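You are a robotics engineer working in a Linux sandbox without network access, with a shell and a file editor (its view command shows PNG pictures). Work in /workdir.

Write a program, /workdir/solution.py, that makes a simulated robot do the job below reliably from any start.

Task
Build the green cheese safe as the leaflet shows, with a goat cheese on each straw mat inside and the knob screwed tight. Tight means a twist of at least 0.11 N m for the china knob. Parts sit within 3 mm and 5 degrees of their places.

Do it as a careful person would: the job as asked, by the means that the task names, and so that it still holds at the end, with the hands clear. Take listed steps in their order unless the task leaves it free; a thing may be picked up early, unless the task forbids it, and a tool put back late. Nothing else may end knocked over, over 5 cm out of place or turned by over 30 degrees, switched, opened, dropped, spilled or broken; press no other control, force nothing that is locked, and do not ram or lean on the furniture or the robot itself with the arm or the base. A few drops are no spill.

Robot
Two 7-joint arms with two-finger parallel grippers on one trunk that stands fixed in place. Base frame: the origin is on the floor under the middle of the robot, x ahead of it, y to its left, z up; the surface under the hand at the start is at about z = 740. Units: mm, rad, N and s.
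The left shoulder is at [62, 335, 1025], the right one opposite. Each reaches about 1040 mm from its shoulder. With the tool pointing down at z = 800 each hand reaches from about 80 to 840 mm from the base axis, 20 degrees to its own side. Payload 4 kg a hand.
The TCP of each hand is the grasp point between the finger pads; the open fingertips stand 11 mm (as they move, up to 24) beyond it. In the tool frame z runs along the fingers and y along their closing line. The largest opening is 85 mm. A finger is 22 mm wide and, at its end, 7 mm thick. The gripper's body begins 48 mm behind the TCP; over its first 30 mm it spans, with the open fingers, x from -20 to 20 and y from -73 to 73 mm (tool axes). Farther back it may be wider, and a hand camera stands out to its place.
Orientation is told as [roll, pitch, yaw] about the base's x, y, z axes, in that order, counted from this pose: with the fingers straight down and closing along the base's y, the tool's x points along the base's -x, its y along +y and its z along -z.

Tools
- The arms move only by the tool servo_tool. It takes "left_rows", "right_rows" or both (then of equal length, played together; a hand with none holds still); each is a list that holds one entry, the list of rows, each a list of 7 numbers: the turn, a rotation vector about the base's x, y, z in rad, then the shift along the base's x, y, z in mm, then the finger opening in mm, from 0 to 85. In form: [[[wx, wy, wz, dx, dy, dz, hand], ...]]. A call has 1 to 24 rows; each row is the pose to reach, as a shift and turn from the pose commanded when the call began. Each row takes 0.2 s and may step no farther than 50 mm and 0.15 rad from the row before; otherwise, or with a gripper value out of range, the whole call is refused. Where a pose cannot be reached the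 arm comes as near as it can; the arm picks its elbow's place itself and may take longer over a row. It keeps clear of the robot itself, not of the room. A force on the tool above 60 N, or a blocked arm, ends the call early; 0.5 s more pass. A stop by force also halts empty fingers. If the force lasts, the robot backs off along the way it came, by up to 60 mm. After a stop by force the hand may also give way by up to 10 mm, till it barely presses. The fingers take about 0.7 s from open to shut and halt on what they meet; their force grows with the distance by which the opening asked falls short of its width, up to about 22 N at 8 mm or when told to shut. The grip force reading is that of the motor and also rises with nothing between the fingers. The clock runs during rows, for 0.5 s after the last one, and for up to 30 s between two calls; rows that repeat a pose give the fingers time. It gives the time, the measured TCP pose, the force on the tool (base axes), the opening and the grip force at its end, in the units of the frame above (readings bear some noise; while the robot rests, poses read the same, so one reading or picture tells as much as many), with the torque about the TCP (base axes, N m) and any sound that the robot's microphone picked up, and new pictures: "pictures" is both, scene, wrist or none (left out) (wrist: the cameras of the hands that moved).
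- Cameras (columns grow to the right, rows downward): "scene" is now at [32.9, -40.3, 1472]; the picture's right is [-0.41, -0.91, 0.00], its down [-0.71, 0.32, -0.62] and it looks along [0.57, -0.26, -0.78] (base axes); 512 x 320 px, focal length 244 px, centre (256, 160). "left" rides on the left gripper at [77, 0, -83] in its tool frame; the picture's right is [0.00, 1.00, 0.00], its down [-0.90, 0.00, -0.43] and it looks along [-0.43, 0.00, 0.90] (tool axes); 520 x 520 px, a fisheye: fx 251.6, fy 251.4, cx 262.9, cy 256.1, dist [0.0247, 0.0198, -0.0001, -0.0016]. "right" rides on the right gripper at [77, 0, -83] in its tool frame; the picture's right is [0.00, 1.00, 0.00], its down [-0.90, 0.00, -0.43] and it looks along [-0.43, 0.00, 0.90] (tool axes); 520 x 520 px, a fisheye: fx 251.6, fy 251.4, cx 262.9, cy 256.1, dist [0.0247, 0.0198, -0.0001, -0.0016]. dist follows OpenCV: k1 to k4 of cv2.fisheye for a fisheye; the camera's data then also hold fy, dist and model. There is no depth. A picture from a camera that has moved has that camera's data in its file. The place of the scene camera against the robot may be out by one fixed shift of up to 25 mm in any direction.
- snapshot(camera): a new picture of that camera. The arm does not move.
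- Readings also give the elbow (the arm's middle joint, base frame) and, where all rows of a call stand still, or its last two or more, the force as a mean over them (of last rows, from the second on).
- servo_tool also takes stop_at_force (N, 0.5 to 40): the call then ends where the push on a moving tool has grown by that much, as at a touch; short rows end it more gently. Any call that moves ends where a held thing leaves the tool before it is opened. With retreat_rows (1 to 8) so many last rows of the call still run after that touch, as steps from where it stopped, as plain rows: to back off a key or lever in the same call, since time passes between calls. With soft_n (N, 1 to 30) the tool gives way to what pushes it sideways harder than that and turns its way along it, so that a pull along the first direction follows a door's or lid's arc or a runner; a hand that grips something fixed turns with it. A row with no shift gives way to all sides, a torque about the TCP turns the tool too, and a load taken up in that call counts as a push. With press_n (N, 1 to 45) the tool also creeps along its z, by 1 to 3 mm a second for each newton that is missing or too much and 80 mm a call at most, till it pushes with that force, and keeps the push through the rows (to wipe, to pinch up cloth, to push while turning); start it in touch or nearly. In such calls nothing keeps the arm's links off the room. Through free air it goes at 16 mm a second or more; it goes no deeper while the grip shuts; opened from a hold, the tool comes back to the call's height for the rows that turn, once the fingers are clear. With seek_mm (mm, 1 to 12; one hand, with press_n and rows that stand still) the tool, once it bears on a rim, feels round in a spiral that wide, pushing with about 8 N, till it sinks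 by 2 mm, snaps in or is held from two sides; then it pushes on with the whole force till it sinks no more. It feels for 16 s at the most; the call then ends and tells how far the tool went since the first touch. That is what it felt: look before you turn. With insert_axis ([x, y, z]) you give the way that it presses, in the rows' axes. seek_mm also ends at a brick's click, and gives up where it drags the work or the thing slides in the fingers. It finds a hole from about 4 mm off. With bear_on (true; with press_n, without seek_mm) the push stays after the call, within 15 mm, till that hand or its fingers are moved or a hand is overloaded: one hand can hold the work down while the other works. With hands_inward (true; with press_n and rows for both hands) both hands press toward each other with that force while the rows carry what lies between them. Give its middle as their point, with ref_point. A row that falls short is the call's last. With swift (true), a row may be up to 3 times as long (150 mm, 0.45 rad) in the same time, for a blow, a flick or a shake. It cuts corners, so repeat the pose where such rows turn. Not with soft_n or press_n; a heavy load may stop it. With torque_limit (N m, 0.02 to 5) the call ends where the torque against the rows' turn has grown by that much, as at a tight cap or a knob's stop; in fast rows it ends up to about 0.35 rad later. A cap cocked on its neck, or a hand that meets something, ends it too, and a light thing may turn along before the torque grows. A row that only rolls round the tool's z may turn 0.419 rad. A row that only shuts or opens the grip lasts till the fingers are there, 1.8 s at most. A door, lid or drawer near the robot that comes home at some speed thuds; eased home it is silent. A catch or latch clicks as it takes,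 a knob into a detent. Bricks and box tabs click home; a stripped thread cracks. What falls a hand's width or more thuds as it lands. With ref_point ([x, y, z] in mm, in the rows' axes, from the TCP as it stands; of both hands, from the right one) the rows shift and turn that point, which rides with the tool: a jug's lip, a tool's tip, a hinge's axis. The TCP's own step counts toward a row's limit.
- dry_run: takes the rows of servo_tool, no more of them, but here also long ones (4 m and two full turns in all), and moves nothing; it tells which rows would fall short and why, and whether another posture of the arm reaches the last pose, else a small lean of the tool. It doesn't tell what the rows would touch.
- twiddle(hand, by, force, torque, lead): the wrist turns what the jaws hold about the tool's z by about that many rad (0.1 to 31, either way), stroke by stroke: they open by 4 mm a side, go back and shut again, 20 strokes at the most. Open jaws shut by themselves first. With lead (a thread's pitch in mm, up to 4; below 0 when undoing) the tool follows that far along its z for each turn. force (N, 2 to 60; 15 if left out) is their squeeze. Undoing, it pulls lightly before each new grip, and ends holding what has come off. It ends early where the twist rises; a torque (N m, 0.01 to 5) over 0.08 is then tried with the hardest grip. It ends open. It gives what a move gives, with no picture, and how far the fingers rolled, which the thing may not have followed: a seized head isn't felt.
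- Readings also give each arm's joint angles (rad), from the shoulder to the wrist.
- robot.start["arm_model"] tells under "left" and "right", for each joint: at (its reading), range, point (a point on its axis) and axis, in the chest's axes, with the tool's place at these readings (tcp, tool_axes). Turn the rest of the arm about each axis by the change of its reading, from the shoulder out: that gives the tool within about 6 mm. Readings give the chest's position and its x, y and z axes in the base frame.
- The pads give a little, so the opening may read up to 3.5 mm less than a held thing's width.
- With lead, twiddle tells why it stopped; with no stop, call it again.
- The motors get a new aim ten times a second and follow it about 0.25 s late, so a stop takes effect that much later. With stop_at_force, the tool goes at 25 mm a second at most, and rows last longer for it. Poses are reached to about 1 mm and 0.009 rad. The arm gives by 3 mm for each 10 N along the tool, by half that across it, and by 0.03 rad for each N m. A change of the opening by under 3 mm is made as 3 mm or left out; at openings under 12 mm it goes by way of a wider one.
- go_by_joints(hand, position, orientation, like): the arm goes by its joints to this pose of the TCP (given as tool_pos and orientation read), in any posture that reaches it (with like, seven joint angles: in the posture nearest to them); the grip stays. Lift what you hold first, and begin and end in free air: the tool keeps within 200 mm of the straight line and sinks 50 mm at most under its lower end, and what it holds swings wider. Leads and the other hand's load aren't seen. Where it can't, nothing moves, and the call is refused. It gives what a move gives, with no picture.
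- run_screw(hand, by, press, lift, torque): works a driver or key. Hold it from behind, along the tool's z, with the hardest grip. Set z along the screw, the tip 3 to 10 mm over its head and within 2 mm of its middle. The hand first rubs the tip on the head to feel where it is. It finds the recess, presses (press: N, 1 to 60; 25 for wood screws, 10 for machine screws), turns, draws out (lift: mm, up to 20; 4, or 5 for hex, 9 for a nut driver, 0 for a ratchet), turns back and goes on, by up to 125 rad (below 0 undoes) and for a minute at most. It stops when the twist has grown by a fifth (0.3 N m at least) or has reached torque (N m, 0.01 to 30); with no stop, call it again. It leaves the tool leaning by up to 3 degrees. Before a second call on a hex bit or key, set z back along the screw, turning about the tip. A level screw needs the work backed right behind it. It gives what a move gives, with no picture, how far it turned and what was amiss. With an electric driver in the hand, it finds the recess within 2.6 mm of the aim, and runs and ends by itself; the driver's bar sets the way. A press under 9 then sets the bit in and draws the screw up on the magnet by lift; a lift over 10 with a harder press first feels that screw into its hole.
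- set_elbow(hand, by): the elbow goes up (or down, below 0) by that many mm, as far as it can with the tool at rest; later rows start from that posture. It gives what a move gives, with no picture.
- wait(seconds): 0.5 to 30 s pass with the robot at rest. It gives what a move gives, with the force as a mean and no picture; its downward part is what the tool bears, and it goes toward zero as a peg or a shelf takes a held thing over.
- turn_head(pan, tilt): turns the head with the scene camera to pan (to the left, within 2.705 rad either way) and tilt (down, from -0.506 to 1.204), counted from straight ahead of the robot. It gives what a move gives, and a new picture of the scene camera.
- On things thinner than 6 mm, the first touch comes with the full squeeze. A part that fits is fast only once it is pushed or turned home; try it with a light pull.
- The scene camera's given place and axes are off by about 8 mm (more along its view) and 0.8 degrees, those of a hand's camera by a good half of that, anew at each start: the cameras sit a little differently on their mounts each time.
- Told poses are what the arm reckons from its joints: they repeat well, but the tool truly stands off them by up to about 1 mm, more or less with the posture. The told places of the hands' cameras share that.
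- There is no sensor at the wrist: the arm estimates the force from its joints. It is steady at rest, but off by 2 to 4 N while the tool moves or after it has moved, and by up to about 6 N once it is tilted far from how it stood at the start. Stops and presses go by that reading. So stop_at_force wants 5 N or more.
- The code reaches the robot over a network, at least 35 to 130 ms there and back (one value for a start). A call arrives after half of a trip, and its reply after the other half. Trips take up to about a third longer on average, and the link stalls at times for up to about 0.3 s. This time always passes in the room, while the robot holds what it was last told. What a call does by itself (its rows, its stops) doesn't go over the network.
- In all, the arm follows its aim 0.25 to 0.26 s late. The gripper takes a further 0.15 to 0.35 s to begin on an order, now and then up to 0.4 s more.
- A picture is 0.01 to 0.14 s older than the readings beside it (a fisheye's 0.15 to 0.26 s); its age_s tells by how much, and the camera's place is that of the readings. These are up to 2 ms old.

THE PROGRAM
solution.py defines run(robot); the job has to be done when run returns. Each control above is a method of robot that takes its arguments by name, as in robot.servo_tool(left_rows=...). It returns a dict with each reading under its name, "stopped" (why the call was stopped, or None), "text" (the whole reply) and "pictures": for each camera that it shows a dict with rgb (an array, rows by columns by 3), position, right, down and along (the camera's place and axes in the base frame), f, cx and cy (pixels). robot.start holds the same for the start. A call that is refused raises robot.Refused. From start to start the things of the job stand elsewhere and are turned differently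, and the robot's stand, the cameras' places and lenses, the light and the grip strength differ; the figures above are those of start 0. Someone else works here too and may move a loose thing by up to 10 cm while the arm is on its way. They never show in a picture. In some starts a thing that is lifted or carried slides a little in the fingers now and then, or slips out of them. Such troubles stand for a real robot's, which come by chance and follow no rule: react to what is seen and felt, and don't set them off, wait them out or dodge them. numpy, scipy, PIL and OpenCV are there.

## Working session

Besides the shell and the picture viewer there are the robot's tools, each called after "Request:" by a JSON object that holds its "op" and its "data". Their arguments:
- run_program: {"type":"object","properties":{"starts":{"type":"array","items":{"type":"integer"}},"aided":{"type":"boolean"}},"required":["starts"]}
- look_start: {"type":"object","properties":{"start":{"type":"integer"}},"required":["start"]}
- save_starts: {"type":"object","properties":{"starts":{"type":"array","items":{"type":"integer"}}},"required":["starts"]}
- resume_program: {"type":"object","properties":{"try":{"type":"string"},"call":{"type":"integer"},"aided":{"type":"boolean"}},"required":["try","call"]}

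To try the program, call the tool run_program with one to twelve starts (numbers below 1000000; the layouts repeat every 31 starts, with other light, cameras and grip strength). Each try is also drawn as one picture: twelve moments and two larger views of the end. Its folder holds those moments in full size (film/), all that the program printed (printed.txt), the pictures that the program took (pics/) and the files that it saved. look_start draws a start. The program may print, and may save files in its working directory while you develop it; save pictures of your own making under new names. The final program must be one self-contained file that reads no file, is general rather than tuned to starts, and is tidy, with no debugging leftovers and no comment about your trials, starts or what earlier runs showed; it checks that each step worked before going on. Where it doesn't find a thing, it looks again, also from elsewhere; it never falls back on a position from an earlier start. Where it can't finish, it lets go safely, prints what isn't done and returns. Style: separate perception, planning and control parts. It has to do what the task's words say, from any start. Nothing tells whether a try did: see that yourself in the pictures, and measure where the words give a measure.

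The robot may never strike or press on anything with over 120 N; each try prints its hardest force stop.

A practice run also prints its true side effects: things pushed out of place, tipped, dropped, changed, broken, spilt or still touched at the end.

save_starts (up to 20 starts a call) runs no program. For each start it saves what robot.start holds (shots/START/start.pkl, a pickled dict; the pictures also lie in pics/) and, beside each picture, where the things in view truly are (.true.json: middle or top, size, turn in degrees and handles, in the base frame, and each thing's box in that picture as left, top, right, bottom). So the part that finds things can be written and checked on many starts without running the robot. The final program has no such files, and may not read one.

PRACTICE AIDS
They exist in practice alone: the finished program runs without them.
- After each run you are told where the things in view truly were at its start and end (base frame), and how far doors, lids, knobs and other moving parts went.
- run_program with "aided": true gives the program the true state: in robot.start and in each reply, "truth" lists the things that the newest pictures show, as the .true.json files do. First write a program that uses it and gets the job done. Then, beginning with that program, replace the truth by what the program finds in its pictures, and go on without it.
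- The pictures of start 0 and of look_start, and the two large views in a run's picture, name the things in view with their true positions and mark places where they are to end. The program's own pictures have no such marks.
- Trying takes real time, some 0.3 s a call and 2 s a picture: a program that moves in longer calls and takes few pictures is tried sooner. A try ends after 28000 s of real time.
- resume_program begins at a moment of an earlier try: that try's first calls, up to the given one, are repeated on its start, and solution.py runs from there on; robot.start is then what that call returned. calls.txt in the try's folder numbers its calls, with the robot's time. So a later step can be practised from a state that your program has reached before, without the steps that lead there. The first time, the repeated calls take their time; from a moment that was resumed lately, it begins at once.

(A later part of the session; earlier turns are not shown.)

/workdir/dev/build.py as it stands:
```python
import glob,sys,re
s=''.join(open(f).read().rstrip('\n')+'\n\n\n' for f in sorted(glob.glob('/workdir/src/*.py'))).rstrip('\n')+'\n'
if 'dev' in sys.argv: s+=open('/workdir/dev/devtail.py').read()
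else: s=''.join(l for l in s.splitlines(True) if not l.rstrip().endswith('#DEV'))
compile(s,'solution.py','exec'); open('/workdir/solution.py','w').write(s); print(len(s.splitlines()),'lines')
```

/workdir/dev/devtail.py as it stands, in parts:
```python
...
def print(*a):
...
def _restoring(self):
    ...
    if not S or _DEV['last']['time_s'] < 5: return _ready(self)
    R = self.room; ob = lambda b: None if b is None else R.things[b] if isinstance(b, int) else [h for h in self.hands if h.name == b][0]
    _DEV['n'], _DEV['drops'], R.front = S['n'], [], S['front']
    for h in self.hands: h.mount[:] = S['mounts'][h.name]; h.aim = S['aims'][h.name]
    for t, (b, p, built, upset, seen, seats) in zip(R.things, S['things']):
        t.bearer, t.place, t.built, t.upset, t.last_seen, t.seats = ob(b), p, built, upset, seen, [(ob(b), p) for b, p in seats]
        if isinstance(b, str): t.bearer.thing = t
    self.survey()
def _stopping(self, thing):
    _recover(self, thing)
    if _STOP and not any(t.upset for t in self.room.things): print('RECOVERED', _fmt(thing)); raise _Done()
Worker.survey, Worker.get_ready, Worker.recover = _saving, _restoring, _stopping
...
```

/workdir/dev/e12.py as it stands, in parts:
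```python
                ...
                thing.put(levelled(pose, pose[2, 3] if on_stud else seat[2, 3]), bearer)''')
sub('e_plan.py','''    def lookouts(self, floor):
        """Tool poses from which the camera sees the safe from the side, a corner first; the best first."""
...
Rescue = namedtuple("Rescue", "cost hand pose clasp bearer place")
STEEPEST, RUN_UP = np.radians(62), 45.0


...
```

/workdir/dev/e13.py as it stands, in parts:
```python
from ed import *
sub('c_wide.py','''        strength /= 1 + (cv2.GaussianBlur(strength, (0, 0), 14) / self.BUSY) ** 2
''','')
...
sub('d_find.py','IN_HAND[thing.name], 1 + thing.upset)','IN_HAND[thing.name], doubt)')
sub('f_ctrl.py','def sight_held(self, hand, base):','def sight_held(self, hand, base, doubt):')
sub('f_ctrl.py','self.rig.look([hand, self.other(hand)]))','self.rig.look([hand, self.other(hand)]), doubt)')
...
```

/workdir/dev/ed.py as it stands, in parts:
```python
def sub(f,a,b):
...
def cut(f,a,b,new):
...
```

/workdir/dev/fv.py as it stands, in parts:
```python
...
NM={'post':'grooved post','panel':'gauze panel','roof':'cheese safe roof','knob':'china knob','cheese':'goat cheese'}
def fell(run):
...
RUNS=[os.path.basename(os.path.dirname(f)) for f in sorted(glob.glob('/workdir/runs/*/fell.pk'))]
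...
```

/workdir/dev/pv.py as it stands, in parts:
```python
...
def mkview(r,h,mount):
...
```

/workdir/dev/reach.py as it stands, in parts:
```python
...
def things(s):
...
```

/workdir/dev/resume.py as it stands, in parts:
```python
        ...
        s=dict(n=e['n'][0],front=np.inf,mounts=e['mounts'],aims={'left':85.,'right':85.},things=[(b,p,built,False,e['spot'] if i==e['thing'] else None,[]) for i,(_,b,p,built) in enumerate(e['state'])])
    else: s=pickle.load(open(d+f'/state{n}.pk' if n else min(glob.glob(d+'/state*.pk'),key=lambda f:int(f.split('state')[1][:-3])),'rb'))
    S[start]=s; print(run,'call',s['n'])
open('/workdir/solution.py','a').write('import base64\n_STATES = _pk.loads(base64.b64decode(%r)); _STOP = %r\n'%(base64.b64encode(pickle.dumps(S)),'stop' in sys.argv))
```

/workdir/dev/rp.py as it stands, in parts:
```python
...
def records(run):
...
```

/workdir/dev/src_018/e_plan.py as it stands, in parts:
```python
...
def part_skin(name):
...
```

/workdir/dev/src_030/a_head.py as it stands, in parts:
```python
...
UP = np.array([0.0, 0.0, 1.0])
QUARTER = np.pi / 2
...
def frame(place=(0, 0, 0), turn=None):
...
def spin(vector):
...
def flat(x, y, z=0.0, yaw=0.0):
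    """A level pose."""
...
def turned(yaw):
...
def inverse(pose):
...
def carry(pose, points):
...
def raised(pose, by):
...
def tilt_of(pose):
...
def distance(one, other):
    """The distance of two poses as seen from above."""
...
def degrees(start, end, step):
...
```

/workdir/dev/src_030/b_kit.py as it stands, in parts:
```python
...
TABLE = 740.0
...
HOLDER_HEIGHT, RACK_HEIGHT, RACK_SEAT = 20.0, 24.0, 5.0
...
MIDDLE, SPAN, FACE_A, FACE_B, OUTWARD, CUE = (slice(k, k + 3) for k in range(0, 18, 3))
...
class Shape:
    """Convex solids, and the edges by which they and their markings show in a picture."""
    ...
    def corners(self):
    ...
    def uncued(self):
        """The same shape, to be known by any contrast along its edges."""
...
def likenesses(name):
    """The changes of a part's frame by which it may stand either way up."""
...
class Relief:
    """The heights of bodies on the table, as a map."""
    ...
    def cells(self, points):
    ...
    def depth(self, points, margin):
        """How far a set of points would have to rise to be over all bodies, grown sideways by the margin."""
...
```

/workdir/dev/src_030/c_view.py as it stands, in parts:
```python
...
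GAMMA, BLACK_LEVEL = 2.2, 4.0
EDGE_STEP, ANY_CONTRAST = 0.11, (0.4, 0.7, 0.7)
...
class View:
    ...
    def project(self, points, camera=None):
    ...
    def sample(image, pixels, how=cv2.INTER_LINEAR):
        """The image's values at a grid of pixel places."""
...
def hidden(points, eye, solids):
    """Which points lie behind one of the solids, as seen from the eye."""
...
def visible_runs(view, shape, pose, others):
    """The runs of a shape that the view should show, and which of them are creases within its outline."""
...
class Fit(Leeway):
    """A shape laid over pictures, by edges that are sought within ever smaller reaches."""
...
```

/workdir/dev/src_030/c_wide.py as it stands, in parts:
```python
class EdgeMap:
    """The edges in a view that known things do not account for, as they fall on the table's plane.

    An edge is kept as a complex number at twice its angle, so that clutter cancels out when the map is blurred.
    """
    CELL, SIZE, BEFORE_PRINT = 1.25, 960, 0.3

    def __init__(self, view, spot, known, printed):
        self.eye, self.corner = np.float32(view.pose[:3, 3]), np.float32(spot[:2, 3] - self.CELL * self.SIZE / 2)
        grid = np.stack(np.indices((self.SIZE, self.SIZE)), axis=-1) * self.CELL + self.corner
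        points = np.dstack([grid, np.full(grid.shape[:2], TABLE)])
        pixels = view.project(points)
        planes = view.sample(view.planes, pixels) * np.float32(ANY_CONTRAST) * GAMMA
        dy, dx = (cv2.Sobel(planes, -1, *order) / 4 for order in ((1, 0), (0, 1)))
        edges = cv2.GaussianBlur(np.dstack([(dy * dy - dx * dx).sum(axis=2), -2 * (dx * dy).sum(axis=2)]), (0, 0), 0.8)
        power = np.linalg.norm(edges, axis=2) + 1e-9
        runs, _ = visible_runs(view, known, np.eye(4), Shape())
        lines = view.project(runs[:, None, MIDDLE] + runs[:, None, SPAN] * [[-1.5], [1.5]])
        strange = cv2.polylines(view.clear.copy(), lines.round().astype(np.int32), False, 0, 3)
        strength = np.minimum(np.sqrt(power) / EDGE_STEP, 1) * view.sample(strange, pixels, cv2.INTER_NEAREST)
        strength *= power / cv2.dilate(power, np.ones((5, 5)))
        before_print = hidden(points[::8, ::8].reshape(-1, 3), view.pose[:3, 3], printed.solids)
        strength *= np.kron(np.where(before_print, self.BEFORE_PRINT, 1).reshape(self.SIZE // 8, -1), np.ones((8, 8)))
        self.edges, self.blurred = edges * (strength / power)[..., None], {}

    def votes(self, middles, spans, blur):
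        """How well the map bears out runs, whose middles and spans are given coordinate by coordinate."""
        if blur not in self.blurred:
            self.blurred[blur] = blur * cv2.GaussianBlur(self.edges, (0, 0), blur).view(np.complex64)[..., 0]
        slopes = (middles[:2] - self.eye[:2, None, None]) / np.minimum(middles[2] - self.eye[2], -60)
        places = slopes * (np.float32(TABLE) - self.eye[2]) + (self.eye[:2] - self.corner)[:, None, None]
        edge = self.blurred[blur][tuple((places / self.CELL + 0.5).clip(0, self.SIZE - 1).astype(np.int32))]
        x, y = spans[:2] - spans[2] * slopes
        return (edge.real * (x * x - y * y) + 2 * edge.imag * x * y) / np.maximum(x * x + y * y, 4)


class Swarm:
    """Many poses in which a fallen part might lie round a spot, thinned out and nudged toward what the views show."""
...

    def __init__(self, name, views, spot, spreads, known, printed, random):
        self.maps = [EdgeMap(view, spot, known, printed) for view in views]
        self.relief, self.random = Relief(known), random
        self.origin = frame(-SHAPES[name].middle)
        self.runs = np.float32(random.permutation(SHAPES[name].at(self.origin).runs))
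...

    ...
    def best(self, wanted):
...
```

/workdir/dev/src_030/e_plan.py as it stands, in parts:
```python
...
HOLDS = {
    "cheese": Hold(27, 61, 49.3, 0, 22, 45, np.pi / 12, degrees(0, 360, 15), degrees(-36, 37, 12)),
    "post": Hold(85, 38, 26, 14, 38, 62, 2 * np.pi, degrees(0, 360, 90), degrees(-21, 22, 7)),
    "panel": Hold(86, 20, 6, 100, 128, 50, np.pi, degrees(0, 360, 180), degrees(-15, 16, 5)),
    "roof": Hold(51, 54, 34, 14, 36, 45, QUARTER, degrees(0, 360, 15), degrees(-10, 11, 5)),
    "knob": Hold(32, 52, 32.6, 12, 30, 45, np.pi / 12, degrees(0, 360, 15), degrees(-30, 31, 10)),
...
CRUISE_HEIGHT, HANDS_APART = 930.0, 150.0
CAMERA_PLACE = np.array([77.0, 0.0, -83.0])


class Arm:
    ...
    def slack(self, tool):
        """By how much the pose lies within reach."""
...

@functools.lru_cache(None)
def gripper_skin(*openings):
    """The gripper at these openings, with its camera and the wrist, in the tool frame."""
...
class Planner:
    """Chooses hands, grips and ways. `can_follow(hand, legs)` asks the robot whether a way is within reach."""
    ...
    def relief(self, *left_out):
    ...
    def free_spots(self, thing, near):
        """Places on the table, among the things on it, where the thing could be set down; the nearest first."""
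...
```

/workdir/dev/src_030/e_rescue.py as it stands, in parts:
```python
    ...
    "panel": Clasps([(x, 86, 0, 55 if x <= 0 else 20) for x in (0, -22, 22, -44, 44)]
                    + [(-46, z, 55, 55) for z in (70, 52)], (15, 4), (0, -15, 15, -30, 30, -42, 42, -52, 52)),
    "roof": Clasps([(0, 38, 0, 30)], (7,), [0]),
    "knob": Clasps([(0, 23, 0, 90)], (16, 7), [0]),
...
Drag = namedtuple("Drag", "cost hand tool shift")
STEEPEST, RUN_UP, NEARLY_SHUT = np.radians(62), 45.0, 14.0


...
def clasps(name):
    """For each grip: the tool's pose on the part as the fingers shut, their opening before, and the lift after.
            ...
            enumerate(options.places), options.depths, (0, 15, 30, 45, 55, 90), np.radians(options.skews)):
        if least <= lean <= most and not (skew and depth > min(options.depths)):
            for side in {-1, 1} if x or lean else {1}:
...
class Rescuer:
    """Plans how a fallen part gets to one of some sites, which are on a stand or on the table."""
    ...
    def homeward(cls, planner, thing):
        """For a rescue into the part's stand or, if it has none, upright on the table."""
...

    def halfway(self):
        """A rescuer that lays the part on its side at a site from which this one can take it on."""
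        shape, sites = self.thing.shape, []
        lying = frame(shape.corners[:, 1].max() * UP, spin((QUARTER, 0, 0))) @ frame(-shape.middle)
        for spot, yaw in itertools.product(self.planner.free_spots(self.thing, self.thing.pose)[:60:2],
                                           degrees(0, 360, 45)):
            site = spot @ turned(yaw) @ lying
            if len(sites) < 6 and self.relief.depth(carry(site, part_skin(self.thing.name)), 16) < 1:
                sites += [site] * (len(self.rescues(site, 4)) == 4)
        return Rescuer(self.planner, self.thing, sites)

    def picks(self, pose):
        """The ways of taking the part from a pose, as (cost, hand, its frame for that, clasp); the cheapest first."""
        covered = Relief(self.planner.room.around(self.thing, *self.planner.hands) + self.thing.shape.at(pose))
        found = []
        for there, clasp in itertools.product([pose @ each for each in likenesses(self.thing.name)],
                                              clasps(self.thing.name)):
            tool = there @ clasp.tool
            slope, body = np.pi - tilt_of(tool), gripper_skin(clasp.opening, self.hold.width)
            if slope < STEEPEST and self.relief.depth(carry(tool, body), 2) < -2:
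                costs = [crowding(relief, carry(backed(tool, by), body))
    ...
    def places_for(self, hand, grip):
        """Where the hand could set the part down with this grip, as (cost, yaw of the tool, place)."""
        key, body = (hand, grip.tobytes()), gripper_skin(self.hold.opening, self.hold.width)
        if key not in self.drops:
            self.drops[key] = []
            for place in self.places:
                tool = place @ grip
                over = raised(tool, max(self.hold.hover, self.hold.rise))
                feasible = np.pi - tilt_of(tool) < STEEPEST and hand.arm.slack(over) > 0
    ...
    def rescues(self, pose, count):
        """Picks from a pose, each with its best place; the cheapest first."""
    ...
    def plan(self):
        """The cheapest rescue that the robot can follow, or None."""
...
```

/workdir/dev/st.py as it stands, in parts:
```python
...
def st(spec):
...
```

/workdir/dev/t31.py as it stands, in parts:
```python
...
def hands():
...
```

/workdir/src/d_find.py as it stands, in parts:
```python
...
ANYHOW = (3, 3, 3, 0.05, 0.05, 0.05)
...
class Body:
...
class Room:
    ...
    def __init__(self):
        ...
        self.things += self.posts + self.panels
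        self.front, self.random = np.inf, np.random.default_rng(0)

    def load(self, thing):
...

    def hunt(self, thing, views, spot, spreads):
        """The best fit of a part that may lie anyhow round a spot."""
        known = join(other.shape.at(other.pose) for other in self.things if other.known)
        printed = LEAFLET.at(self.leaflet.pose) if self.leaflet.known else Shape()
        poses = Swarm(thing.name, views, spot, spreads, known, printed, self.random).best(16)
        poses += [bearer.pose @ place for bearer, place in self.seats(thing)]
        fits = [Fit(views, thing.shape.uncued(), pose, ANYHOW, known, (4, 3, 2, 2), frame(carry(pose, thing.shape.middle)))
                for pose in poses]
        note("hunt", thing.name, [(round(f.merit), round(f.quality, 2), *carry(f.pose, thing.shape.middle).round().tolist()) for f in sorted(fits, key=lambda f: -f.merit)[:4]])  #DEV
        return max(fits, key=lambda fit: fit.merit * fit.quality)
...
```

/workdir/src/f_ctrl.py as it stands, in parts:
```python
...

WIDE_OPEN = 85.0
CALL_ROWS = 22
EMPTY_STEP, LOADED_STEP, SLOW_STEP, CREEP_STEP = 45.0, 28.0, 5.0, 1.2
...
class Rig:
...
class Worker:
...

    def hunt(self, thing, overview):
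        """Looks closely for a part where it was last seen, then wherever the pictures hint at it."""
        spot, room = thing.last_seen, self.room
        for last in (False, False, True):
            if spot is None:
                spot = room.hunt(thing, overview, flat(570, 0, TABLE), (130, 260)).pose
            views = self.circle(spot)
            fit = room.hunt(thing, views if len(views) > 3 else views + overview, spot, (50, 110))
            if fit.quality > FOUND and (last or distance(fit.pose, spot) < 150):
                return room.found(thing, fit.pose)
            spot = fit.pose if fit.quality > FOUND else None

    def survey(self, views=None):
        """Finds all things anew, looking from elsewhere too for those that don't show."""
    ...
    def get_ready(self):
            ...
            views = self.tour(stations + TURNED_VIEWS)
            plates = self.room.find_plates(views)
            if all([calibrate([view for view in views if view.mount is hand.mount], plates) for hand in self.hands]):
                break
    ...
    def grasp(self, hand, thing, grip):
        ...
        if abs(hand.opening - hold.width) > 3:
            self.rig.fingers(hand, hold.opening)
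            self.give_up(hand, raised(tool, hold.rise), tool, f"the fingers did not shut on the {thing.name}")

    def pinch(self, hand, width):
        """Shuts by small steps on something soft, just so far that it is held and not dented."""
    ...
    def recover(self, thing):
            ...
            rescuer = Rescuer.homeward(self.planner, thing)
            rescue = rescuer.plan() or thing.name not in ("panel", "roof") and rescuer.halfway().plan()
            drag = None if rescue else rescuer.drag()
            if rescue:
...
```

View /workdir/v/a.png

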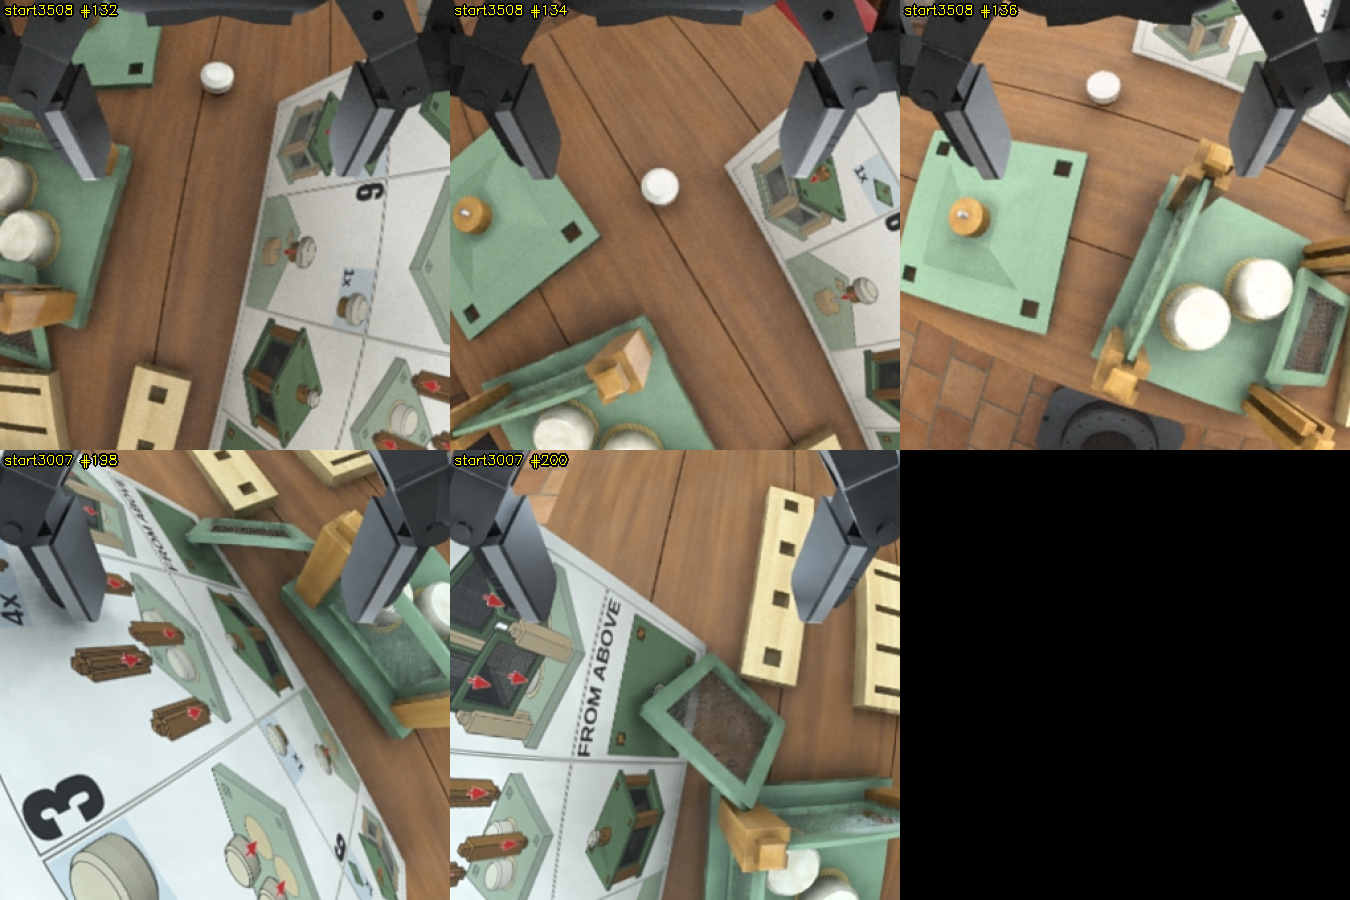

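```bash
cd /workdir/dev; cat t31.py | head -20; cat > t41.py <<'E'
from st import *
def blockers(R,th,n=6):
    P=Planner(R,hands(),lambda *a:True); rel=P.relief(th); out=[]; W=HOLDS[th.name].width
    for L in likenesses(th.name):
        for c in clasps(th.name):
            t=th.pose@L@c.tool; s=np.pi-tilt_of(t)
            if s<STEEPEST:
                g=gripper_skin(c.opening,W); pts=carry(t,g); cells=rel.cells(pts); rel.depth(pts,2); d=rel.maps[2][cells[:,0],cells[:,1]]-pts[:,2]; k=d.argmax()
                out.append((d[k].round(1),'slope',round(np.degrees(s)),'grip',c.grip[:3,3].round().tolist(),round(np.degrees(np.pi-tilt_of(c.grip))),'hit',g[k].round().tolist(),pts[k].round().tolist(),[round(h.arm.slack(t)) if np.isfinite(h.arm.slack(t)) else None for h in P.hands]))
    for o in sorted(out,key=lambda o:o[0])[:n]: print(o)
if __name__=='__main__':
    R,th=st('029_start3007:200'); blockers(R,th)
    R,th=st('029_start3508:142'); blockers(R,th,4)
    for p in R.panels:
        if p.bearer is R.rack: p.place=None
    print('rack emptied'); blockers(R,th,4)
    P=Planner(R,hands(),lambda *a:True); S=Rescuer.homeward(P,th); print(desc(S.plan()),S.drag())
E
python3 t41.py
```

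```text
from fv import *
import time
def hands():
    H=[Hand('left',1),Hand('right',-1)]
    for h in H: h.place=h.station(*WAITING)
    return H
if __name__=='__main__':
  for run in (sys.argv[1:] or RUNS):
    R,th,over,near,T=fell(run); t=time.time(); R.front=R.around().corners[:,0].min()
    f=R.hunt(th,near,th.last_seen,(50,110)); R.found(th,f.pose); t1=time.time()
    pickle.dump(f.pose,open(f'/workdir/runs/{run}/pose.pk','wb'))
    print(run[9:],th.name,'q %.2f'%f.quality,(carry(f.pose,th.shape.middle)-T['centre']).round(1),th.upset,end=' ')
    if th.upset:
        P=Planner(R,hands(),lambda *a:True); S=Rescuer.homeward(P,th); n=len(S.picks(th.pose)); r=S.plan() or th.name=="post" and S.halfway().plan()
        print('picks',n,'places',len(S.places),r and '%s cost %.1f slope %.0f lean %.0f skew %.0f op %d'%(r.hand.name,r.cost,np.degrees(np.pi-tilt_of(r.pose@r.clasp.tool)),np.degrees(np.pi-tilt_of(r.clasp.grip)),np.degrees(np.linalg.norm(turn_between(r.clasp.grip,r.clasp.tool))),r.clasp.opening),end=' ')
    print('%.0fs %.0fs'%(t1-t,time.time()-t1),flush=True)
(np.float64(23.1), 'slope', 25, 'grip', [63.0, -0.0, 64.0], 55, 'hit', [-20.0, -33.0, -26.0], [650.0, -228.0, 856.0], [-52, 231])
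(np.float64(23.2), 'slope', 25, 'grip', [63.0, 0.0, 64.0], 55, 'hit', [20.0, 33.0, -26.0], [650.0, -228.0, 856.0], [-52, 231])
(np.float64(25.8), 'slope', 52, 'grip', [63.0, 0.0, 64.0], 55, 'hit', [20.0, -4.0, -23.0], [656.0, -233.0, 842.0], [64, 77])
(np.float64(26.2), 'slope', 30, 'grip', [63.0, 0.0, 64.0], 55, 'hit', [20.0, 27.0, -23.0], [658.0, -220.0, 842.0], [23, 180])
(np.float64(26.4), 'slope', 30, 'grip', [63.0, -0.0, 64.0], 55, 'hit', [-20.0, -27.0, -23.0], [658.0, -219.0, 841.0], [23, 180])
(np.float64(26.7), 'slope', 25, 'grip', [63.0, 0.0, 64.0], 55, 'hit', [20.0, 30.0, -29.0], [652.0, -224.0, 854.0], [-14, 212])
(np.float64(-1.5), 'slope', 59, 'grip', [10.0, 0.0, 104.0], 30, 'hit', [11.0, -3.0, 25.0], [466.0, -37.0, 770.0], [76, 471])
(np.float64(-0.9), 'slope', 41, 'grip', [17.0, -0.0, 106.0], 15, 'hit', [11.0, 25.0, 23.0], [453.0, -64.0, 741.0], [193, None])
(np.float64(0.3), 'slope', 47, 'grip', [22.0, 0.0, 107.0], 0, 'hit', [-11.0, 23.0, 24.0], [561.0, -69.0, 740.0], [-143, 28])
(np.float64(0.3), 'slope', 47, 'grip', [22.0, -0.0, 107.0], 0, 'hit', [11.0, -23.0, 24.0], [561.0, -69.0, 740.0], [-143, 28])
rack emptied
(np.float64(-1.5), 'slope', 59, 'grip', [10.0, 0.0, 104.0], 30, 'hit', [11.0, -3.0, 25.0], [466.0, -37.0, 770.0], [76, 471])
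(np.float64(-0.9), 'slope', 41, 'grip', [17.0, -0.0, 106.0], 15, 'hit', [11.0, 25.0, 23.0], [453.0, -64.0, 741.0], [193, None])
(np.float64(0.3), 'slope', 47, 'grip', [22.0, 0.0, 107.0], 0, 'hit', [-11.0, 23.0, 24.0], [561.0, -69.0, 740.0], [-143, 28])
(np.float64(0.3), 'slope', 47, 'grip', [22.0, -0.0, 107.0], 0, 'hit', [11.0, -23.0, 24.0], [561.0, -69.0, 740.0], [-143, 28])Traceback (most recent call last):
  File "/workdir/dev/t41.py", line 17, in <module>
    P=Planner(R,hands(),lambda *a:True); S=Rescuer.homeward(P,th); print(desc(S.plan()),S.drag())
                                           ~~~~~~~~~~~~~~~~^^^^^^
  File "/workdir/src/e_rescue.py", line 60, in homeward
    return cls(planner, thing, [stand.pose @ slot for slot in room.free_slots(stand) if stand.known], stand)
                                                              ~~~~~~~~~~~~~~~^^^^^^^
  File "/workdir/src/d_find.py", line 276, in free_slots
    if all(distance(thing.place, slot) > 10 for thing in self.things if thing.bearer is stand)]
       ~~~^^^^^^^^^^^^^^^^^^^^^^^^^^^^^^^^^^^^^^^^^^^^^^^^^^^^^^^^^^^^^^^^^^^^^^^^^^^^^^^^^^^^
  File "/workdir/src/d_find.py", line 276, in <genexpr>
    if all(distance(thing.place, slot) > 10 for thing in self.things if thing.bearer is stand)]
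           ~~~~~~~~^^^^^^^^^^^^^^^^^^^
  File "/workdir/src/a_head.py", line 99, in distance
    return float(np.linalg.norm(one[:2, 3] - other[:2, 3]))
                                ~~~^^^^^^^
TypeError: 'NoneType' object is not subscriptable
```

```bash
cd /workdir; grep -E " hunt | found |STATE|PRINT|INJ" runs/029_start3407/notes.txt | cut -c1-200 | head -24;  grep -E " hunt | found |STATE|PRINT|INJ" runs/029_start3007/notes.txt | cut -c1-200 | head -16; cat dev/fv.py | head -40
```

```text
65 144s PRINT Hitch: the post slipped out of the hand
65 144s STATE saved
80 182s hunt post [[105 0.37 724.0 -421.0 749.0] [101 0.40 858.0 -412.0 751.0] [101 0.34 725.0 -422.0 750.0] [99 0.36 857.0 -366.0 752.0]]
80 182s hunt post [[146 0.51 722.0 18.0 743.0] [145 0.51 720.0 12.0 746.0] [144 0.51 725.0 20.0 739.0] [144 0.54 723.0 -42.0 742.0]]
92 229s hunt post [[102 0.39 725.0 -46.0 750.0] [101 0.39 726.0 -45.0 745.0] [98 0.39 726.0 -19.0 736.0] [94 0.38 725.0 -58.0 735.0]]
92 229s hunt post [[145 0.51 720.0 14.0 746.0] [141 0.50 722.0 26.0 743.0] [140 0.48 725.0 33.0 739.0] [137 0.50 724.0 17.0 741.0]]
104 274s hunt post [[104 0.43 726.0 -64.0 735.0] [98 0.39 726.0 -56.0 746.0] [98 0.35 724.0 -62.0 732.0] [98 0.40 726.0 -54.0 746.0]]
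106 286s PRINT Hitch: the holder is not where it was
106 286s STATE saved
121 321s hunt post [[117 0.47 570.0 -529.0 755.0] [117 0.39 724.0 -456.0 749.0] [113 0.44 725.0 -458.0 750.0] [108 0.40 864.0 -362.0 741.0]]
121 321s hunt post [[145 0.50 721.0 25.0 744.0] [142 0.50 714.0 28.0 752.0] [142 0.50 719.0 7.00 746.0] [142 0.50 717.0 1.00 749.0]]
133 367s hunt post [[107 0.41 694.0 -66.0 728.0] [100 0.39 726.0 -5.00 735.0] [100 0.39 726.0 -19.0 735.0] [98 0.35 726.0 17.0 745.0]]
133 367s hunt post [[143 0.50 715.0 25.0 751.0] [141 0.49 721.0 26.0 743.0] [140 0.50 710.0 28.0 757.0] [139 0.47 716.0 34.0 750.0]]
145 414s hunt post [[108 0.43 725.0 -53.0 748.0] [106 0.39 726.0 -46.0 736.0] [105 0.40 726.0 -58.0 735.0] [104 0.40 726.0 -57.0 736.0]]
147 424s PRINT Hitch: the post does not show on the holder
147 424s STATE saved
162 459s hunt post [[143 0.41 712.0 -257.0 811.0] [118 0.37 569.0 -528.0 757.0] [111 0.40 569.0 -528.0 756.0] [101 0.34 864.0 -380.0 741.0]]
162 459s hunt post [[148 0.57 723.0 -53.0 741.0] [148 0.57 724.0 -53.0 740.0] [143 0.53 713.0 -39.0 754.0] [138 0.53 723.0 -9.00 742.0]]
174 506s hunt post [[104 0.41 725.0 -54.0 749.0] [101 0.43 712.0 -258.0 811.0] [100 0.39 726.0 -43.0 746.0] [99 0.37 725.0 -53.0 734.0]]
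174 506s hunt post [[145 0.54 715.0 -39.0 751.0] [142 0.53 722.0 -43.0 743.0] [140 0.49 720.0 26.0 744.0] [140 0.51 722.0 -2.00 743.0]]
186 552s hunt post [[105 0.31 695.0 -12.0 730.0] [105 0.40 725.0 -49.0 749.0] [103 0.41 725.0 -44.0 749.0] [103 0.41 725.0 -49.0 749.0]]
198 588s hunt post [[143 0.43 712.0 -257.0 811.0] [101 0.38 726.0 -421.0 736.0] [101 0.34 725.0 -402.0 750.0] [100 0.40 726.0 -411.0 737.0]]
198 588s hunt post [[152 0.55 721.0 -44.0 744.0] [141 0.51 722.0 -46.0 743.0] [138 0.52 715.0 -19.0 751.0] [134 0.51 722.0 -14.0 743.0]]
210 636s hunt post [[106 0.46 711.0 -258.0 810.0] [103 0.43 725.0 -56.0 747.0] [100 0.40 726.0 -17.0 736.0] [100 0.39 725.0 -52.0 748.0]]
92 207s INJECTED [right 7 11]
93 212s PRINT Hitch: the panel slipped out of the hand
93 212s STATE saved
111 252s hunt panel [[193 0.37 608.0 -7.00 781.0] [171 0.32 604.0 20.0 782.0] [168 0.33 625.0 -1.00 778.0] [164 0.29 604.0 -2.00 781.0]]
111 252s hunt panel [[355 0.60 592.0 34.0 779.0] [340 0.63 590.0 81.0 782.0] [339 0.58 593.0 70.0 776.0] [335 0.52 597.0 41.0 768.0]]
124 292s hunt panel [[313 0.44 743.0 367.0 775.0] [275 0.38 734.0 359.0 785.0] [275 0.33 598.0 157.0 779.0] [266 0.30 600.0 130.0 784.0]]
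124 292s hunt panel [[346 0.57 593.0 16.0 776.0] [345 0.56 596.0 53.0 769.0] [343 0.58 590.0 32.0 783.0] [342 0.57 592.0 29.0 780.0]]
136 326s hunt panel [[285 0.32 599.0 88.0 788.0] [278 0.32 598.0 81.0 786.0] [276 0.33 601.0 90.0 776.0] [265 0.37 774.0 376.0 790.0]]
181 428s PRINT Hitch: a part for the floor, or the floor itself, was not found
181 428s STATE saved
200 471s hunt panel [[427 0.71 667.0 -293.0 786.0] [424 0.71 667.0 -293.0 786.0] [340 0.65 635.0 -152.0 817.0] [326 0.54 666.0 -294.0 790.0]]
200 471s found True None 89.2 <panel 667,-293,786 err 1.3,-0.2,0.0 y-0 t90>
200 471s PRINT Hitch: no hand gets at the fallen panel
200 471s STATE saved
215 513s hunt panel [[472 0.79 666.0 -293.0 786.0] [470 0.78 666.0 -293.0 786.0] [466 0.78 666.0 -293.0 786.0] [466 0.78 666.0 -293.0 786.0]]
215 513s found True None 89.9 <panel 666,-293,786 err 0.4,0.1,-0.1 y0 t90>
from pv import *
from rp import records
NM={'post':'grooved post','panel':'gauze panel','roof':'cheese safe roof','knob':'china knob','cheese':'goat cheese'}
def fell(run):
    e=pickle.load(open(f'/workdir/runs/{run}/fell.pk','rb')); R=Room()
    for t,(n,b,p,built) in zip(R.things,e['state']): t.place,t.built,t.bearer=p,built,None if b is None else R.things[b]
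    th=R.things[e['thing']]; th.last_seen=e['spot']; n0,n1,n2=e['n']; over,near,T=[],[],[]
    for i,(n,a,r) in enumerate(records(run)):
        if n0<i<=n2 and not isinstance(r,str) and r.get('pictures'):
            (over if i<=n1 else near).extend(mkview(r,h,e['mounts'][h]) for h in r['pictures'] if h!='scene'); T+=[t for t in r.get('truth',[]) if t['name']==NM[th.name]]
    others=[carry(t.pose,(0,0,50)) for t in R.things if t.name==th.name and t.known]
    T=max(T,key=lambda t:min([np.linalg.norm(o-t['centre']) for o in others]+[999]),default=None)
    return R,th,over,near,T
RUNS=[os.path.basename(os.path.dirname(f)) for f in sorted(glob.glob('/workdir/runs/*/fell.pk'))]
def crop(v,c,r=95,sc=3,items=(),others=Shape()):
    p=v.project(np.array(c,float)); box=np.clip(np.r_[p-r,p+r],0,520).astype(int)
    return overlay(v,list(items),sc=sc,box=box,mask=False,others=others)
if __name__=='__main__':
    ims=[]
    for run in (sys.argv[1:] or RUNS):
        R,th,over,near,T=fell(run); print(run,th.name,len(near),th.last_seen[:3,3].round(),T and (T['centre'],T['yaw'],T['tilt'],T['foot_top_z']))
        c=T['centre'] if T else th.last_seen[:3,3]
        for v in (near[0],near[len(near)//2]): ims.append(label(crop(v,c,110),run[9:],330))
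    mont(ims,6,'/workdir/v/a.png')
```

```bash
cd /workdir; cat > /tmp/e2.py <<'E'
import sys; sys.path.insert(0,'/workdir/dev')
from ed import *
cut('c_wide.py','class EdgeMap:','    def votes(','''class EdgeMap:
    """The edges in a view, as they fall on the table's plane, that known things do not account for
    and that were not there in an earlier view from the same place.

    An edge is kept as a complex number at twice its angle, so that clutter cancels out when the map is blurred.
    """
    CELL, SIZE, BEFORE_PRINT = 1.25, 960, 0.3

    def __init__(self, view, earlier, spot, known, printed):
        self.eye, self.corner = np.float32(view.pose[:3, 3]), np.float32(spot[:2, 3] - self.CELL * self.SIZE / 2)
        grid = np.stack(np.indices((self.SIZE, self.SIZE)), axis=-1) * self.CELL + self.corner
        points = np.dstack([grid, np.full(grid.shape[:2], TABLE)])
        edges, power = self.trace(view, points)
        runs, _ = visible_runs(view, known, np.eye(4), Shape())
        lines = view.project(runs[:, None, MIDDLE] + runs[:, None, SPAN] * [[-1.5], [1.5]])
        strange = cv2.polylines(view.clear.copy(), lines.round().astype(np.int32), False, 0, 3)
        strength = np.minimum(np.sqrt(power) / EDGE_STEP, 1) * power / cv2.dilate(power, np.ones((5, 5)))
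        strength *= view.sample(strange, view.project(points), cv2.INTER_NEAREST)
        if earlier:
            strength *= np.clip(1 - 2 * cv2.dilate(self.trace(earlier, points)[1], np.ones((3, 3))) / power, 0, 1)
        else:
            before_print = hidden(points[::8, ::8].reshape(-1, 3), view.pose[:3, 3], printed.solids)
            strength *= np.kron(np.where(before_print, self.BEFORE_PRINT, 1).reshape(self.SIZE // 8, -1),
                                np.ones((8, 8)))
        self.edges, self.blurred = edges * (strength / power)[..., None], {}

    @staticmethod
    def trace(view, points):
        """The edges that a view shows on a grid of points, and their power."""
        planes = view.sample(view.planes, view.project(points)) * np.float32(ANY_CONTRAST) * GAMMA
        dy, dx = (cv2.Sobel(planes, -1, *order) / 4 for order in ((1, 0), (0, 1)))
        edges = cv2.GaussianBlur(np.dstack([(dy * dy - dx * dx).sum(axis=2), -2 * (dx * dy).sum(axis=2)]), (0, 0), 0.8)
        return edges, np.linalg.norm(edges, axis=2) + 1e-9

''')
sub('c_wide.py','''    def __init__(self, name, views, spot, spreads, known, printed, random):
        self.maps = [EdgeMap(view, spot, known, printed) for view in views]
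        self.relief, self.random = Relief(known), random
''','''    def __init__(self, name, maps, spot, spreads, known, random):
        self.maps, self.relief, self.random = maps, Relief(known), random
''')
sub('d_find.py','''        poses = Swarm(thing.name, views, spot, spreads, known, printed, self.random).best(16)
''','''        maps = [EdgeMap(view, self.earlier(view), spot, known, printed) for view in views]
        poses = Swarm(thing.name, maps, spot, spreads, known, self.random).best(16)
''')
sub('d_find.py','''    def hunt(self, thing, views, spot, spreads):
''','''    def earlier(self, view):
        """The view that was taken from the same place at the first look round, if there is one."""
        return next((first for first in self.first_views
                     if np.linalg.norm((first.pose - view.pose)[:3, 3]) < 5 and first.mount is view.mount), None)

    def hunt(self, thing, views, spot, spreads):
''')
sub('d_find.py','''        self.front, self.random = np.inf, np.random.default_rng(0)
''','''        self.front, self.first_views, self.random = np.inf, [], np.random.default_rng(0)
''')
E
python3 /tmp/e2.py; cd dev; cat > hs.py <<'E'
"""recorded falls: room, fallen thing, first views, overview, circle views, truth"""
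from fv import *
import time
def case(spec):
    run,_,n=spec.partition(':'); d=f'/workdir/runs/{run}'; R=Room()
    if n:
        S=pickle.load(open(f'{d}/state{n}.pk','rb')); n0=int(n); M=S['mounts']; ob=lambda b:None if b is None or isinstance(b,str) else R.things[b]
        for t,(b,p,built,upset,seen,seats) in zip(R.things,S['things']): t.bearer,t.place,t.built,t.upset,t.last_seen,t.seats=ob(b),p,built,upset,seen,[(ob(b),p) for b,p in seats]
        for t in R.things:
            if t.upset: t.lose()
        th=[t for t in R.things if t.place is None][0]
    else:
        e=pickle.load(open(d+'/fell.pk','rb')); n0=e['n'][0]; M=e['mounts']
        for t,(_,b,p,built) in zip(R.things,e['state']): t.place,t.built,t.bearer=p,built,None if b is None else R.things[b]
        th=R.things[e['thing']]; th.last_seen=e['spot']
    over,near,T=[],[],[]
    for i,(nm,a,r) in enumerate(records(run)):
        if isinstance(r,str) or not r.get('pictures') or i==0 or 5<i<=n0: continue
        V=[mkview(r,h,M[h]) for h in r['pictures'] if h!='scene']
        if i<=5: R.first_views+=V; continue
        if len(V)==2 and len(over)<6: over+=V
        elif len(V)==1 and len(near)<6 and i<n0+22: near+=V
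        else: break
        T+=[t for t in r.get('truth',[]) if t['name']==NM[th.name]]
    R.update(over)
    others=[carry(t.pose,t.shape.middle) for t in R.things if t.name==th.name and t.known]
    T=max(T,key=lambda t:min([np.linalg.norm(o-t['centre']) for o in others]+[999]),default=None)
    return R,th,over,near,T
CASES=RUNS+['025_start117:'+os.path.basename(min(glob.glob('/workdir/runs/025_start117/state*.pk'),key=lambda f:int(f.split('state')[1][:-3])))[5:-3]]+[os.path.basename(d)+':'+min((f.split('state')[1][:-3] for f in glob.glob(d+'/state*.pk')),key=int) for d in sorted(glob.glob('/workdir/runs/029_*')) if glob.glob(d+'/state*.pk')]
if __name__=='__main__':
    k=int(sys.argv[1])
    for spec in CASES[k::2]:
        try: R,th,over,near,T=case(spec)
        except Exception as e: print(spec,repr(e)); continue
        t=time.time(); f=R.hunt(th,over,th.last_seen,(70,160)); c=carry(f.pose,th.shape.middle)
        print(spec[9:],th.name,len(over),sum(R.earlier(v) is not None for v in over),len(near),'from drop %.0f'%np.linalg.norm((th.last_seen[:3,3]-T['centre'])[:2]),'z %.0f tilt %d'%(T['centre'][2],T['tilt']),'| q %.2f merit %.0f err %.0f'%(f.quality,f.merit,np.linalg.norm(c-T['centre'])),'%.0fs'%(time.time()-t),flush=True)
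E
export OMP_NUM_THREADS=1 OPENBLAS_NUM_THREADS=1; (python3 hs.py 0 > /tmp/h0.txt 2>&1 & python3 hs.py 1 > /tmp/h1.txt 2>&1; wait); cat /tmp/h0.txt /tmp/h1.txt
```

```text
1003 post 6 6 6 from drop 119 z 763 tilt 102 | q 0.80 merit 289 err 2 10s
1207 post 6 6 5 from drop 1 z 810 tilt 0 | q 0.77 merit 145 err 3 9s
1409 panel 6 6 6 from drop 77 z 769 tilt 92 | q 0.75 merit 468 err 1 9s
1708 panel 6 6 6 from drop 14 z 769 tilt 88 | q 0.78 merit 426 err 2 10s
1910 panel 6 6 6 from drop 70 z 794 tilt 0 | q 0.92 merit 254 err 1 10s
2106 post 6 6 6 from drop 39 z 832 tilt 0 | q 0.87 merit 227 err 1 10s
2312 roof 6 6 6 from drop 267 z 766 tilt 152 | q 0.88 merit 495 err 1 11s
3007:93 panel 6 6 6 from drop 140 z 785 tilt 90 | q 0.81 merit 365 err 2 10s
3209:122 panel 6 6 6 from drop 51 z 794 tilt 5 | q 0.51 merit 284 err 249 11s
3407:65 post 6 6 6 from drop 25 z 812 tilt 24 | q 0.89 merit 161 err 1 11s
3609:118 panel 6 6 6 from drop 25 z 788 tilt 14 | q 0.83 merit 436 err 1 11s
3808:107 panel 6 6 6 from drop 17 z 794 tilt 5 | q 0.56 merit 297 err 279 11s
1104 post 6 5 6 from drop 64 z 753 tilt 90 | q 0.76 merit 189 err 2 9s
1308 panel 6 6 6 from drop 62 z 789 tilt 6 | q 0.80 merit 405 err 0 9s
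1607 panel 6 6 6 from drop 65 z 795 tilt 2 | q 0.91 merit 253 err 1 9s
1809 panel 6 6 6 from drop 87 z 800 tilt 90 | q 0.88 merit 607 err 1 10s
2005 post 6 6 6 from drop 99 z 753 tilt 90 | q 0.69 merit 156 err 1 10s
2211 roof 6 6 6 from drop 87 z 783 tilt 9 | q 0.92 merit 629 err 2 11s
117:127 panel 6 6 6 from drop 19 z 767 tilt 90 | q 0.86 merit 428 err 1 11s
3108:108 panel 6 6 6 from drop 36 z 841 tilt 36 | q 0.67 merit 424 err 6 11s
3310:132 panel 6 6 6 from drop 55 z 769 tilt 88 | q 0.84 merit 442 err 0 11s
3508:126 panel 6 6 6 from drop 92 z 773 tilt 90 | q 0.66 merit 409 err 1 11s
3710:138 panel 6 6 6 from drop 105 z 763 tilt 64 | q 0.86 merit 409 err 1 11s
3909:125 panel 6 3 0 from drop 9 z 769 tilt 87 | q 0.78 merit 520 err 176 11s
```

```bash
cd /workdir; cat > /tmp/e3.py <<'E'
import sys; sys.path.insert(0,'/workdir/dev')
from ed import *
sub('d_find.py','''    def hunt(self, thing, views, spot, spreads):
        """The best fit of a part that may lie anyhow round a spot."""
''','''    def hunt(self, thing, views, spot, spreads, hints=()):
        """The best fit of a part that may lie anyhow round a spot."""
''')
sub('d_find.py','''        poses += [bearer.pose @ place for bearer, place in self.seats(thing)]
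        fits = [Fit(views, thing.shape.uncued(), pose, ANYHOW, known, (4, 3, 2, 2), frame(carry(pose, thing.shape.middle)))
                for pose in poses]
''','''        poses += [*hints, *(bearer.pose @ place for bearer, place in self.seats(thing))]
        shape = thing.shape.uncued()
        fits = [Fit(views, shape, pose, ANYHOW, known, (4, 3, 2, 2), frame(carry(pose, shape.middle))) for pose in poses]
''')
cut('f_ctrl.py','    def hunt(self, thing, overview):','    def survey(','''    def hunt(self, thing, overview):
        """Looks closely for a part where the overview hints at it, and where it was last seen."""
        last = flat(570, 0, TABLE) if thing.last_seen is None else thing.last_seen
        for spreads, convincing in (((70, 160), FOUND), ((160, 300), 0), ((30, 70), 1)):
            hint = self.room.hunt(thing, overview, last, spreads)
            spot = frame(carry(hint.pose, thing.shape.middle)) if hint.quality > convincing else last
            views = self.circle(spot)
            fit = self.room.hunt(thing, views if len(views) > 3 else views + overview, spot, (40, 90), [hint.pose])
            if fit.quality > FOUND and distance(fit.pose, spot) < 150:
                return self.room.found(thing, fit.pose)

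''')
sub('f_ctrl.py','''            plates = self.room.find_plates(views)
''','''            self.room.first_views += views
            plates = self.room.find_plates(views)
''')
sub('e_rescue.py','''                    + [(-46, z, 55, 55) for z in (70, 52)], (15, 4), (0, -15, 15, -30, 30, -42, 42, -52, 52)),
''','''                    + [(-46, z, 55, 90) for z in (70, 52, 29)], (15, 4, -3), (0, -15, 15, -30, 30, -42, 42, -52, 52)),
''')
sub('e_rescue.py','''not (skew and depth > min(options.depths)):''','''not (skew and depth > 4):''')
E
python3 /tmp/e3.py
python3 - <<'E'
import re
f='/workdir/dev/devtail.py'; s=open(f).read()
if 'first_views' not in s:
    s=s.replace("    R = self.room; ob =","""    R = self.room
    with open('/workdir/runs/' + S['run'] + '/log.pk', 'rb') as f:
        for _ in range(6):
            nm, a, r = _pk.load(f)
            if nm != 'start':
                self.rig.take(r)
                for h in self.hands: h.mount[:] = S['mounts'][h.name]
                R.first_views += [self.rig.view(h) for h in self.hands]
    self.rig.take(self.rig.robot.start)
    ob =""")
    open(f,'w').write(s)
    f='/workdir/dev/resume.py'; s=open(f).read(); s=s.replace("    S[start]=s;","    s['run']=run; S[start]=s;"); open(f,'w').write(s)
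E
cd dev; cat > t42.py <<'E'
from t41 import *
print(len(clasps('panel')),len(clasps('post')))
flatp=frame((0,0,3),spin((QUARTER,0,0))); best={}
for c in clasps('panel'):
    t=flatp@c.tool; s=np.degrees(np.pi-tilt_of(t))
    if s<62 and abs(c.grip[0,3])<1: print(round(s),c.grip[2,3].round(),c.opening,carry(t,gripper_skin(c.opening,6))[:,2].min().round(1),round(c.cost,1),end=' | ')
print()
for spec in ('029_start3007:200','029_start3508:142'):
    R,th=st(spec); P=Planner(R,hands(),lambda *a:True); S=Rescuer.homeward(P,th); t=time.time(); print(spec,len(S.picks(th.pose)),desc(S.plan()),time.time()-t)
E
python3 t42.py
```

```text
1862 660
60 107.0 23.0 -16.6 2.8 | 60 107.0 23.0 -16.7 2.8 | 48 107.0 27.0 -16.1 4.6 | 48 107.0 27.0 -16.2 4.6 | 38 107.0 31.0 -15.0 6.6 | 38 107.0 31.0 -15.0 6.6 | 60 114.0 19.0 -14.3 3.4 | 60 114.0 19.0 -14.4 3.4 | 48 114.0 23.0 -13.1 5.2 | 48 114.0 23.0 -13.2 5.2 | 38 114.0 27.0 -11.9 7.2 | 38 114.0 27.0 -12.0 7.2 | 
029_start3007:200 20 None 0.6821885108947754
029_start3508:142 44 right cost 19.1 slope 59 lean 30 skew 52 op 35 0.42488837242126465
```

```bash
cd /workdir; cat > /tmp/e4.py <<'E'
import sys; sys.path.insert(0,'/workdir/dev')
from ed import *
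cut('e_rescue.py','    def halfway(self):','    def picks(','''    def halfway(self):
        """A rescuer that lays the part on its side at a site from which this one can take it on.

        A panel goes on the empty holder, where its edges stay free; it is set down by one end.
        """
        thing, holder, sites = self.thing, self.planner.room.holder, []
        lying = frame(thing.shape.corners[:, 1].max() * UP, spin((QUARTER, 0, 0))) @ frame(-thing.shape.middle)
        if thing.name == "panel":
            end = frame(thing.shape.corners.min(axis=0))
            spots = [holder.pose @ flat(0, y, HOLDER_HEIGHT, QUARTER) for y in (0, -40, 40) if holder.known]
            yaws, slant = (0, np.pi), end @ turned(0.58) @ inverse(end)
        else:
            spots, yaws, slant = self.planner.free_spots(thing, thing.pose)[:60:2], degrees(0, 360, 45), np.eye(4)
        for spot, yaw in itertools.product(spots, yaws):
            site = spot @ turned(yaw) @ lying
            if len(sites) < 6 and self.relief.depth(carry(site, part_skin(thing.name)), 16) < 1:
                sites += [site @ slant] * (len(self.rescues(site, 4)) == 4)
        return Rescuer(self.planner, thing, sites)

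''')
sub('e_rescue.py','''        key, body = (hand, grip.tobytes()), gripper_skin(self.hold.opening, self.hold.width)
''','''        key = (hand, grip.tobytes())
''')
sub('e_rescue.py','''                tool = place @ grip
                over =''','''                tool, body = place @ grip, gripper_skin(parting(self.thing.name, place), self.hold.width)
                over =''')
sub('e_rescue.py','''@functools.lru_cache(None)
def clasps(name):''','''def parting(name, place):
    """The opening that lets a part go at a place. A slanting panel has to slide off the lower finger."""
    return WIDE_OPEN if name == "panel" and tilt_of(place) > 0.1 else HOLDS[name].opening


@functools.lru_cache(None)
def clasps(name):''')
sub('e_rescue.py','''STEEPEST, RUN_UP, NEARLY_SHUT = np.radians(62), 45.0, 14.0
''','''STEEPEST, RUN_UP = np.radians(62), 45.0
''')
sub('f_ctrl.py','''WIDE_OPEN = 85.0
''','')
sub('e_plan.py','''CAMERA_PLACE = np.array([77.0, 0.0, -83.0])
''','''CAMERA_PLACE = np.array([77.0, 0.0, -83.0])
WIDE_OPEN, NEARLY_SHUT = 85.0, 14.0
''')
sub('f_ctrl.py','''        self.rig.fingers(hand, hold.opening)
        self.rig.straight(hand, raised(hand.pose, hold.rise), 20)

    def put_back''','''        self.rig.fingers(hand, parting(thing.name, place))
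        self.rig.straight(hand, (backed if thing.upset else raised)(hand.pose, hold.rise), 20)

    def put_back''')
sub('f_ctrl.py','''            rescue = rescuer.plan() or thing.name not in ("panel", "roof") and rescuer.halfway().plan()
''','''            rescue = rescuer.plan() or thing is not self.room.roof and rescuer.halfway().plan()
''')
E
python3 /tmp/e4.py; cd dev; cat > t43.py <<'E'
from t41 import *
for spec in sys.argv[1:]:
    R,th=st(spec); P=Planner(R,hands(),lambda *a:True); S=Rescuer.homeward(P,th); t=time.time(); H=S.halfway(); r=H.plan(); print(spec,len(H.places),desc(r),r and r.place[:3,3],time.time()-t)
E
python3 t43.py 029_start3007:200 029_start3508:142
```

```text
029_start3007:200 12 right cost 21.2 slope 10 lean 90 skew 52 op 33 [ 571.66 -491.44  795.12] 2.7006618976593018
029_start3508:142 0 None None 0.5250866413116455
```

```bash
cd /workdir; python3 dev/resume.py stop 029_start3007:93 029_start3508:126 029_start3407:65 029_start3710:138 029_start3209:122 029_start3808:107 029_start3909:125
```

```text
2413 lines
029_start3007 call 93
029_start3508 call 126
029_start3407 call 65
029_start3710 call 138
029_start3209 call 122
029_start3808 call 107
029_start3909 call 125
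```

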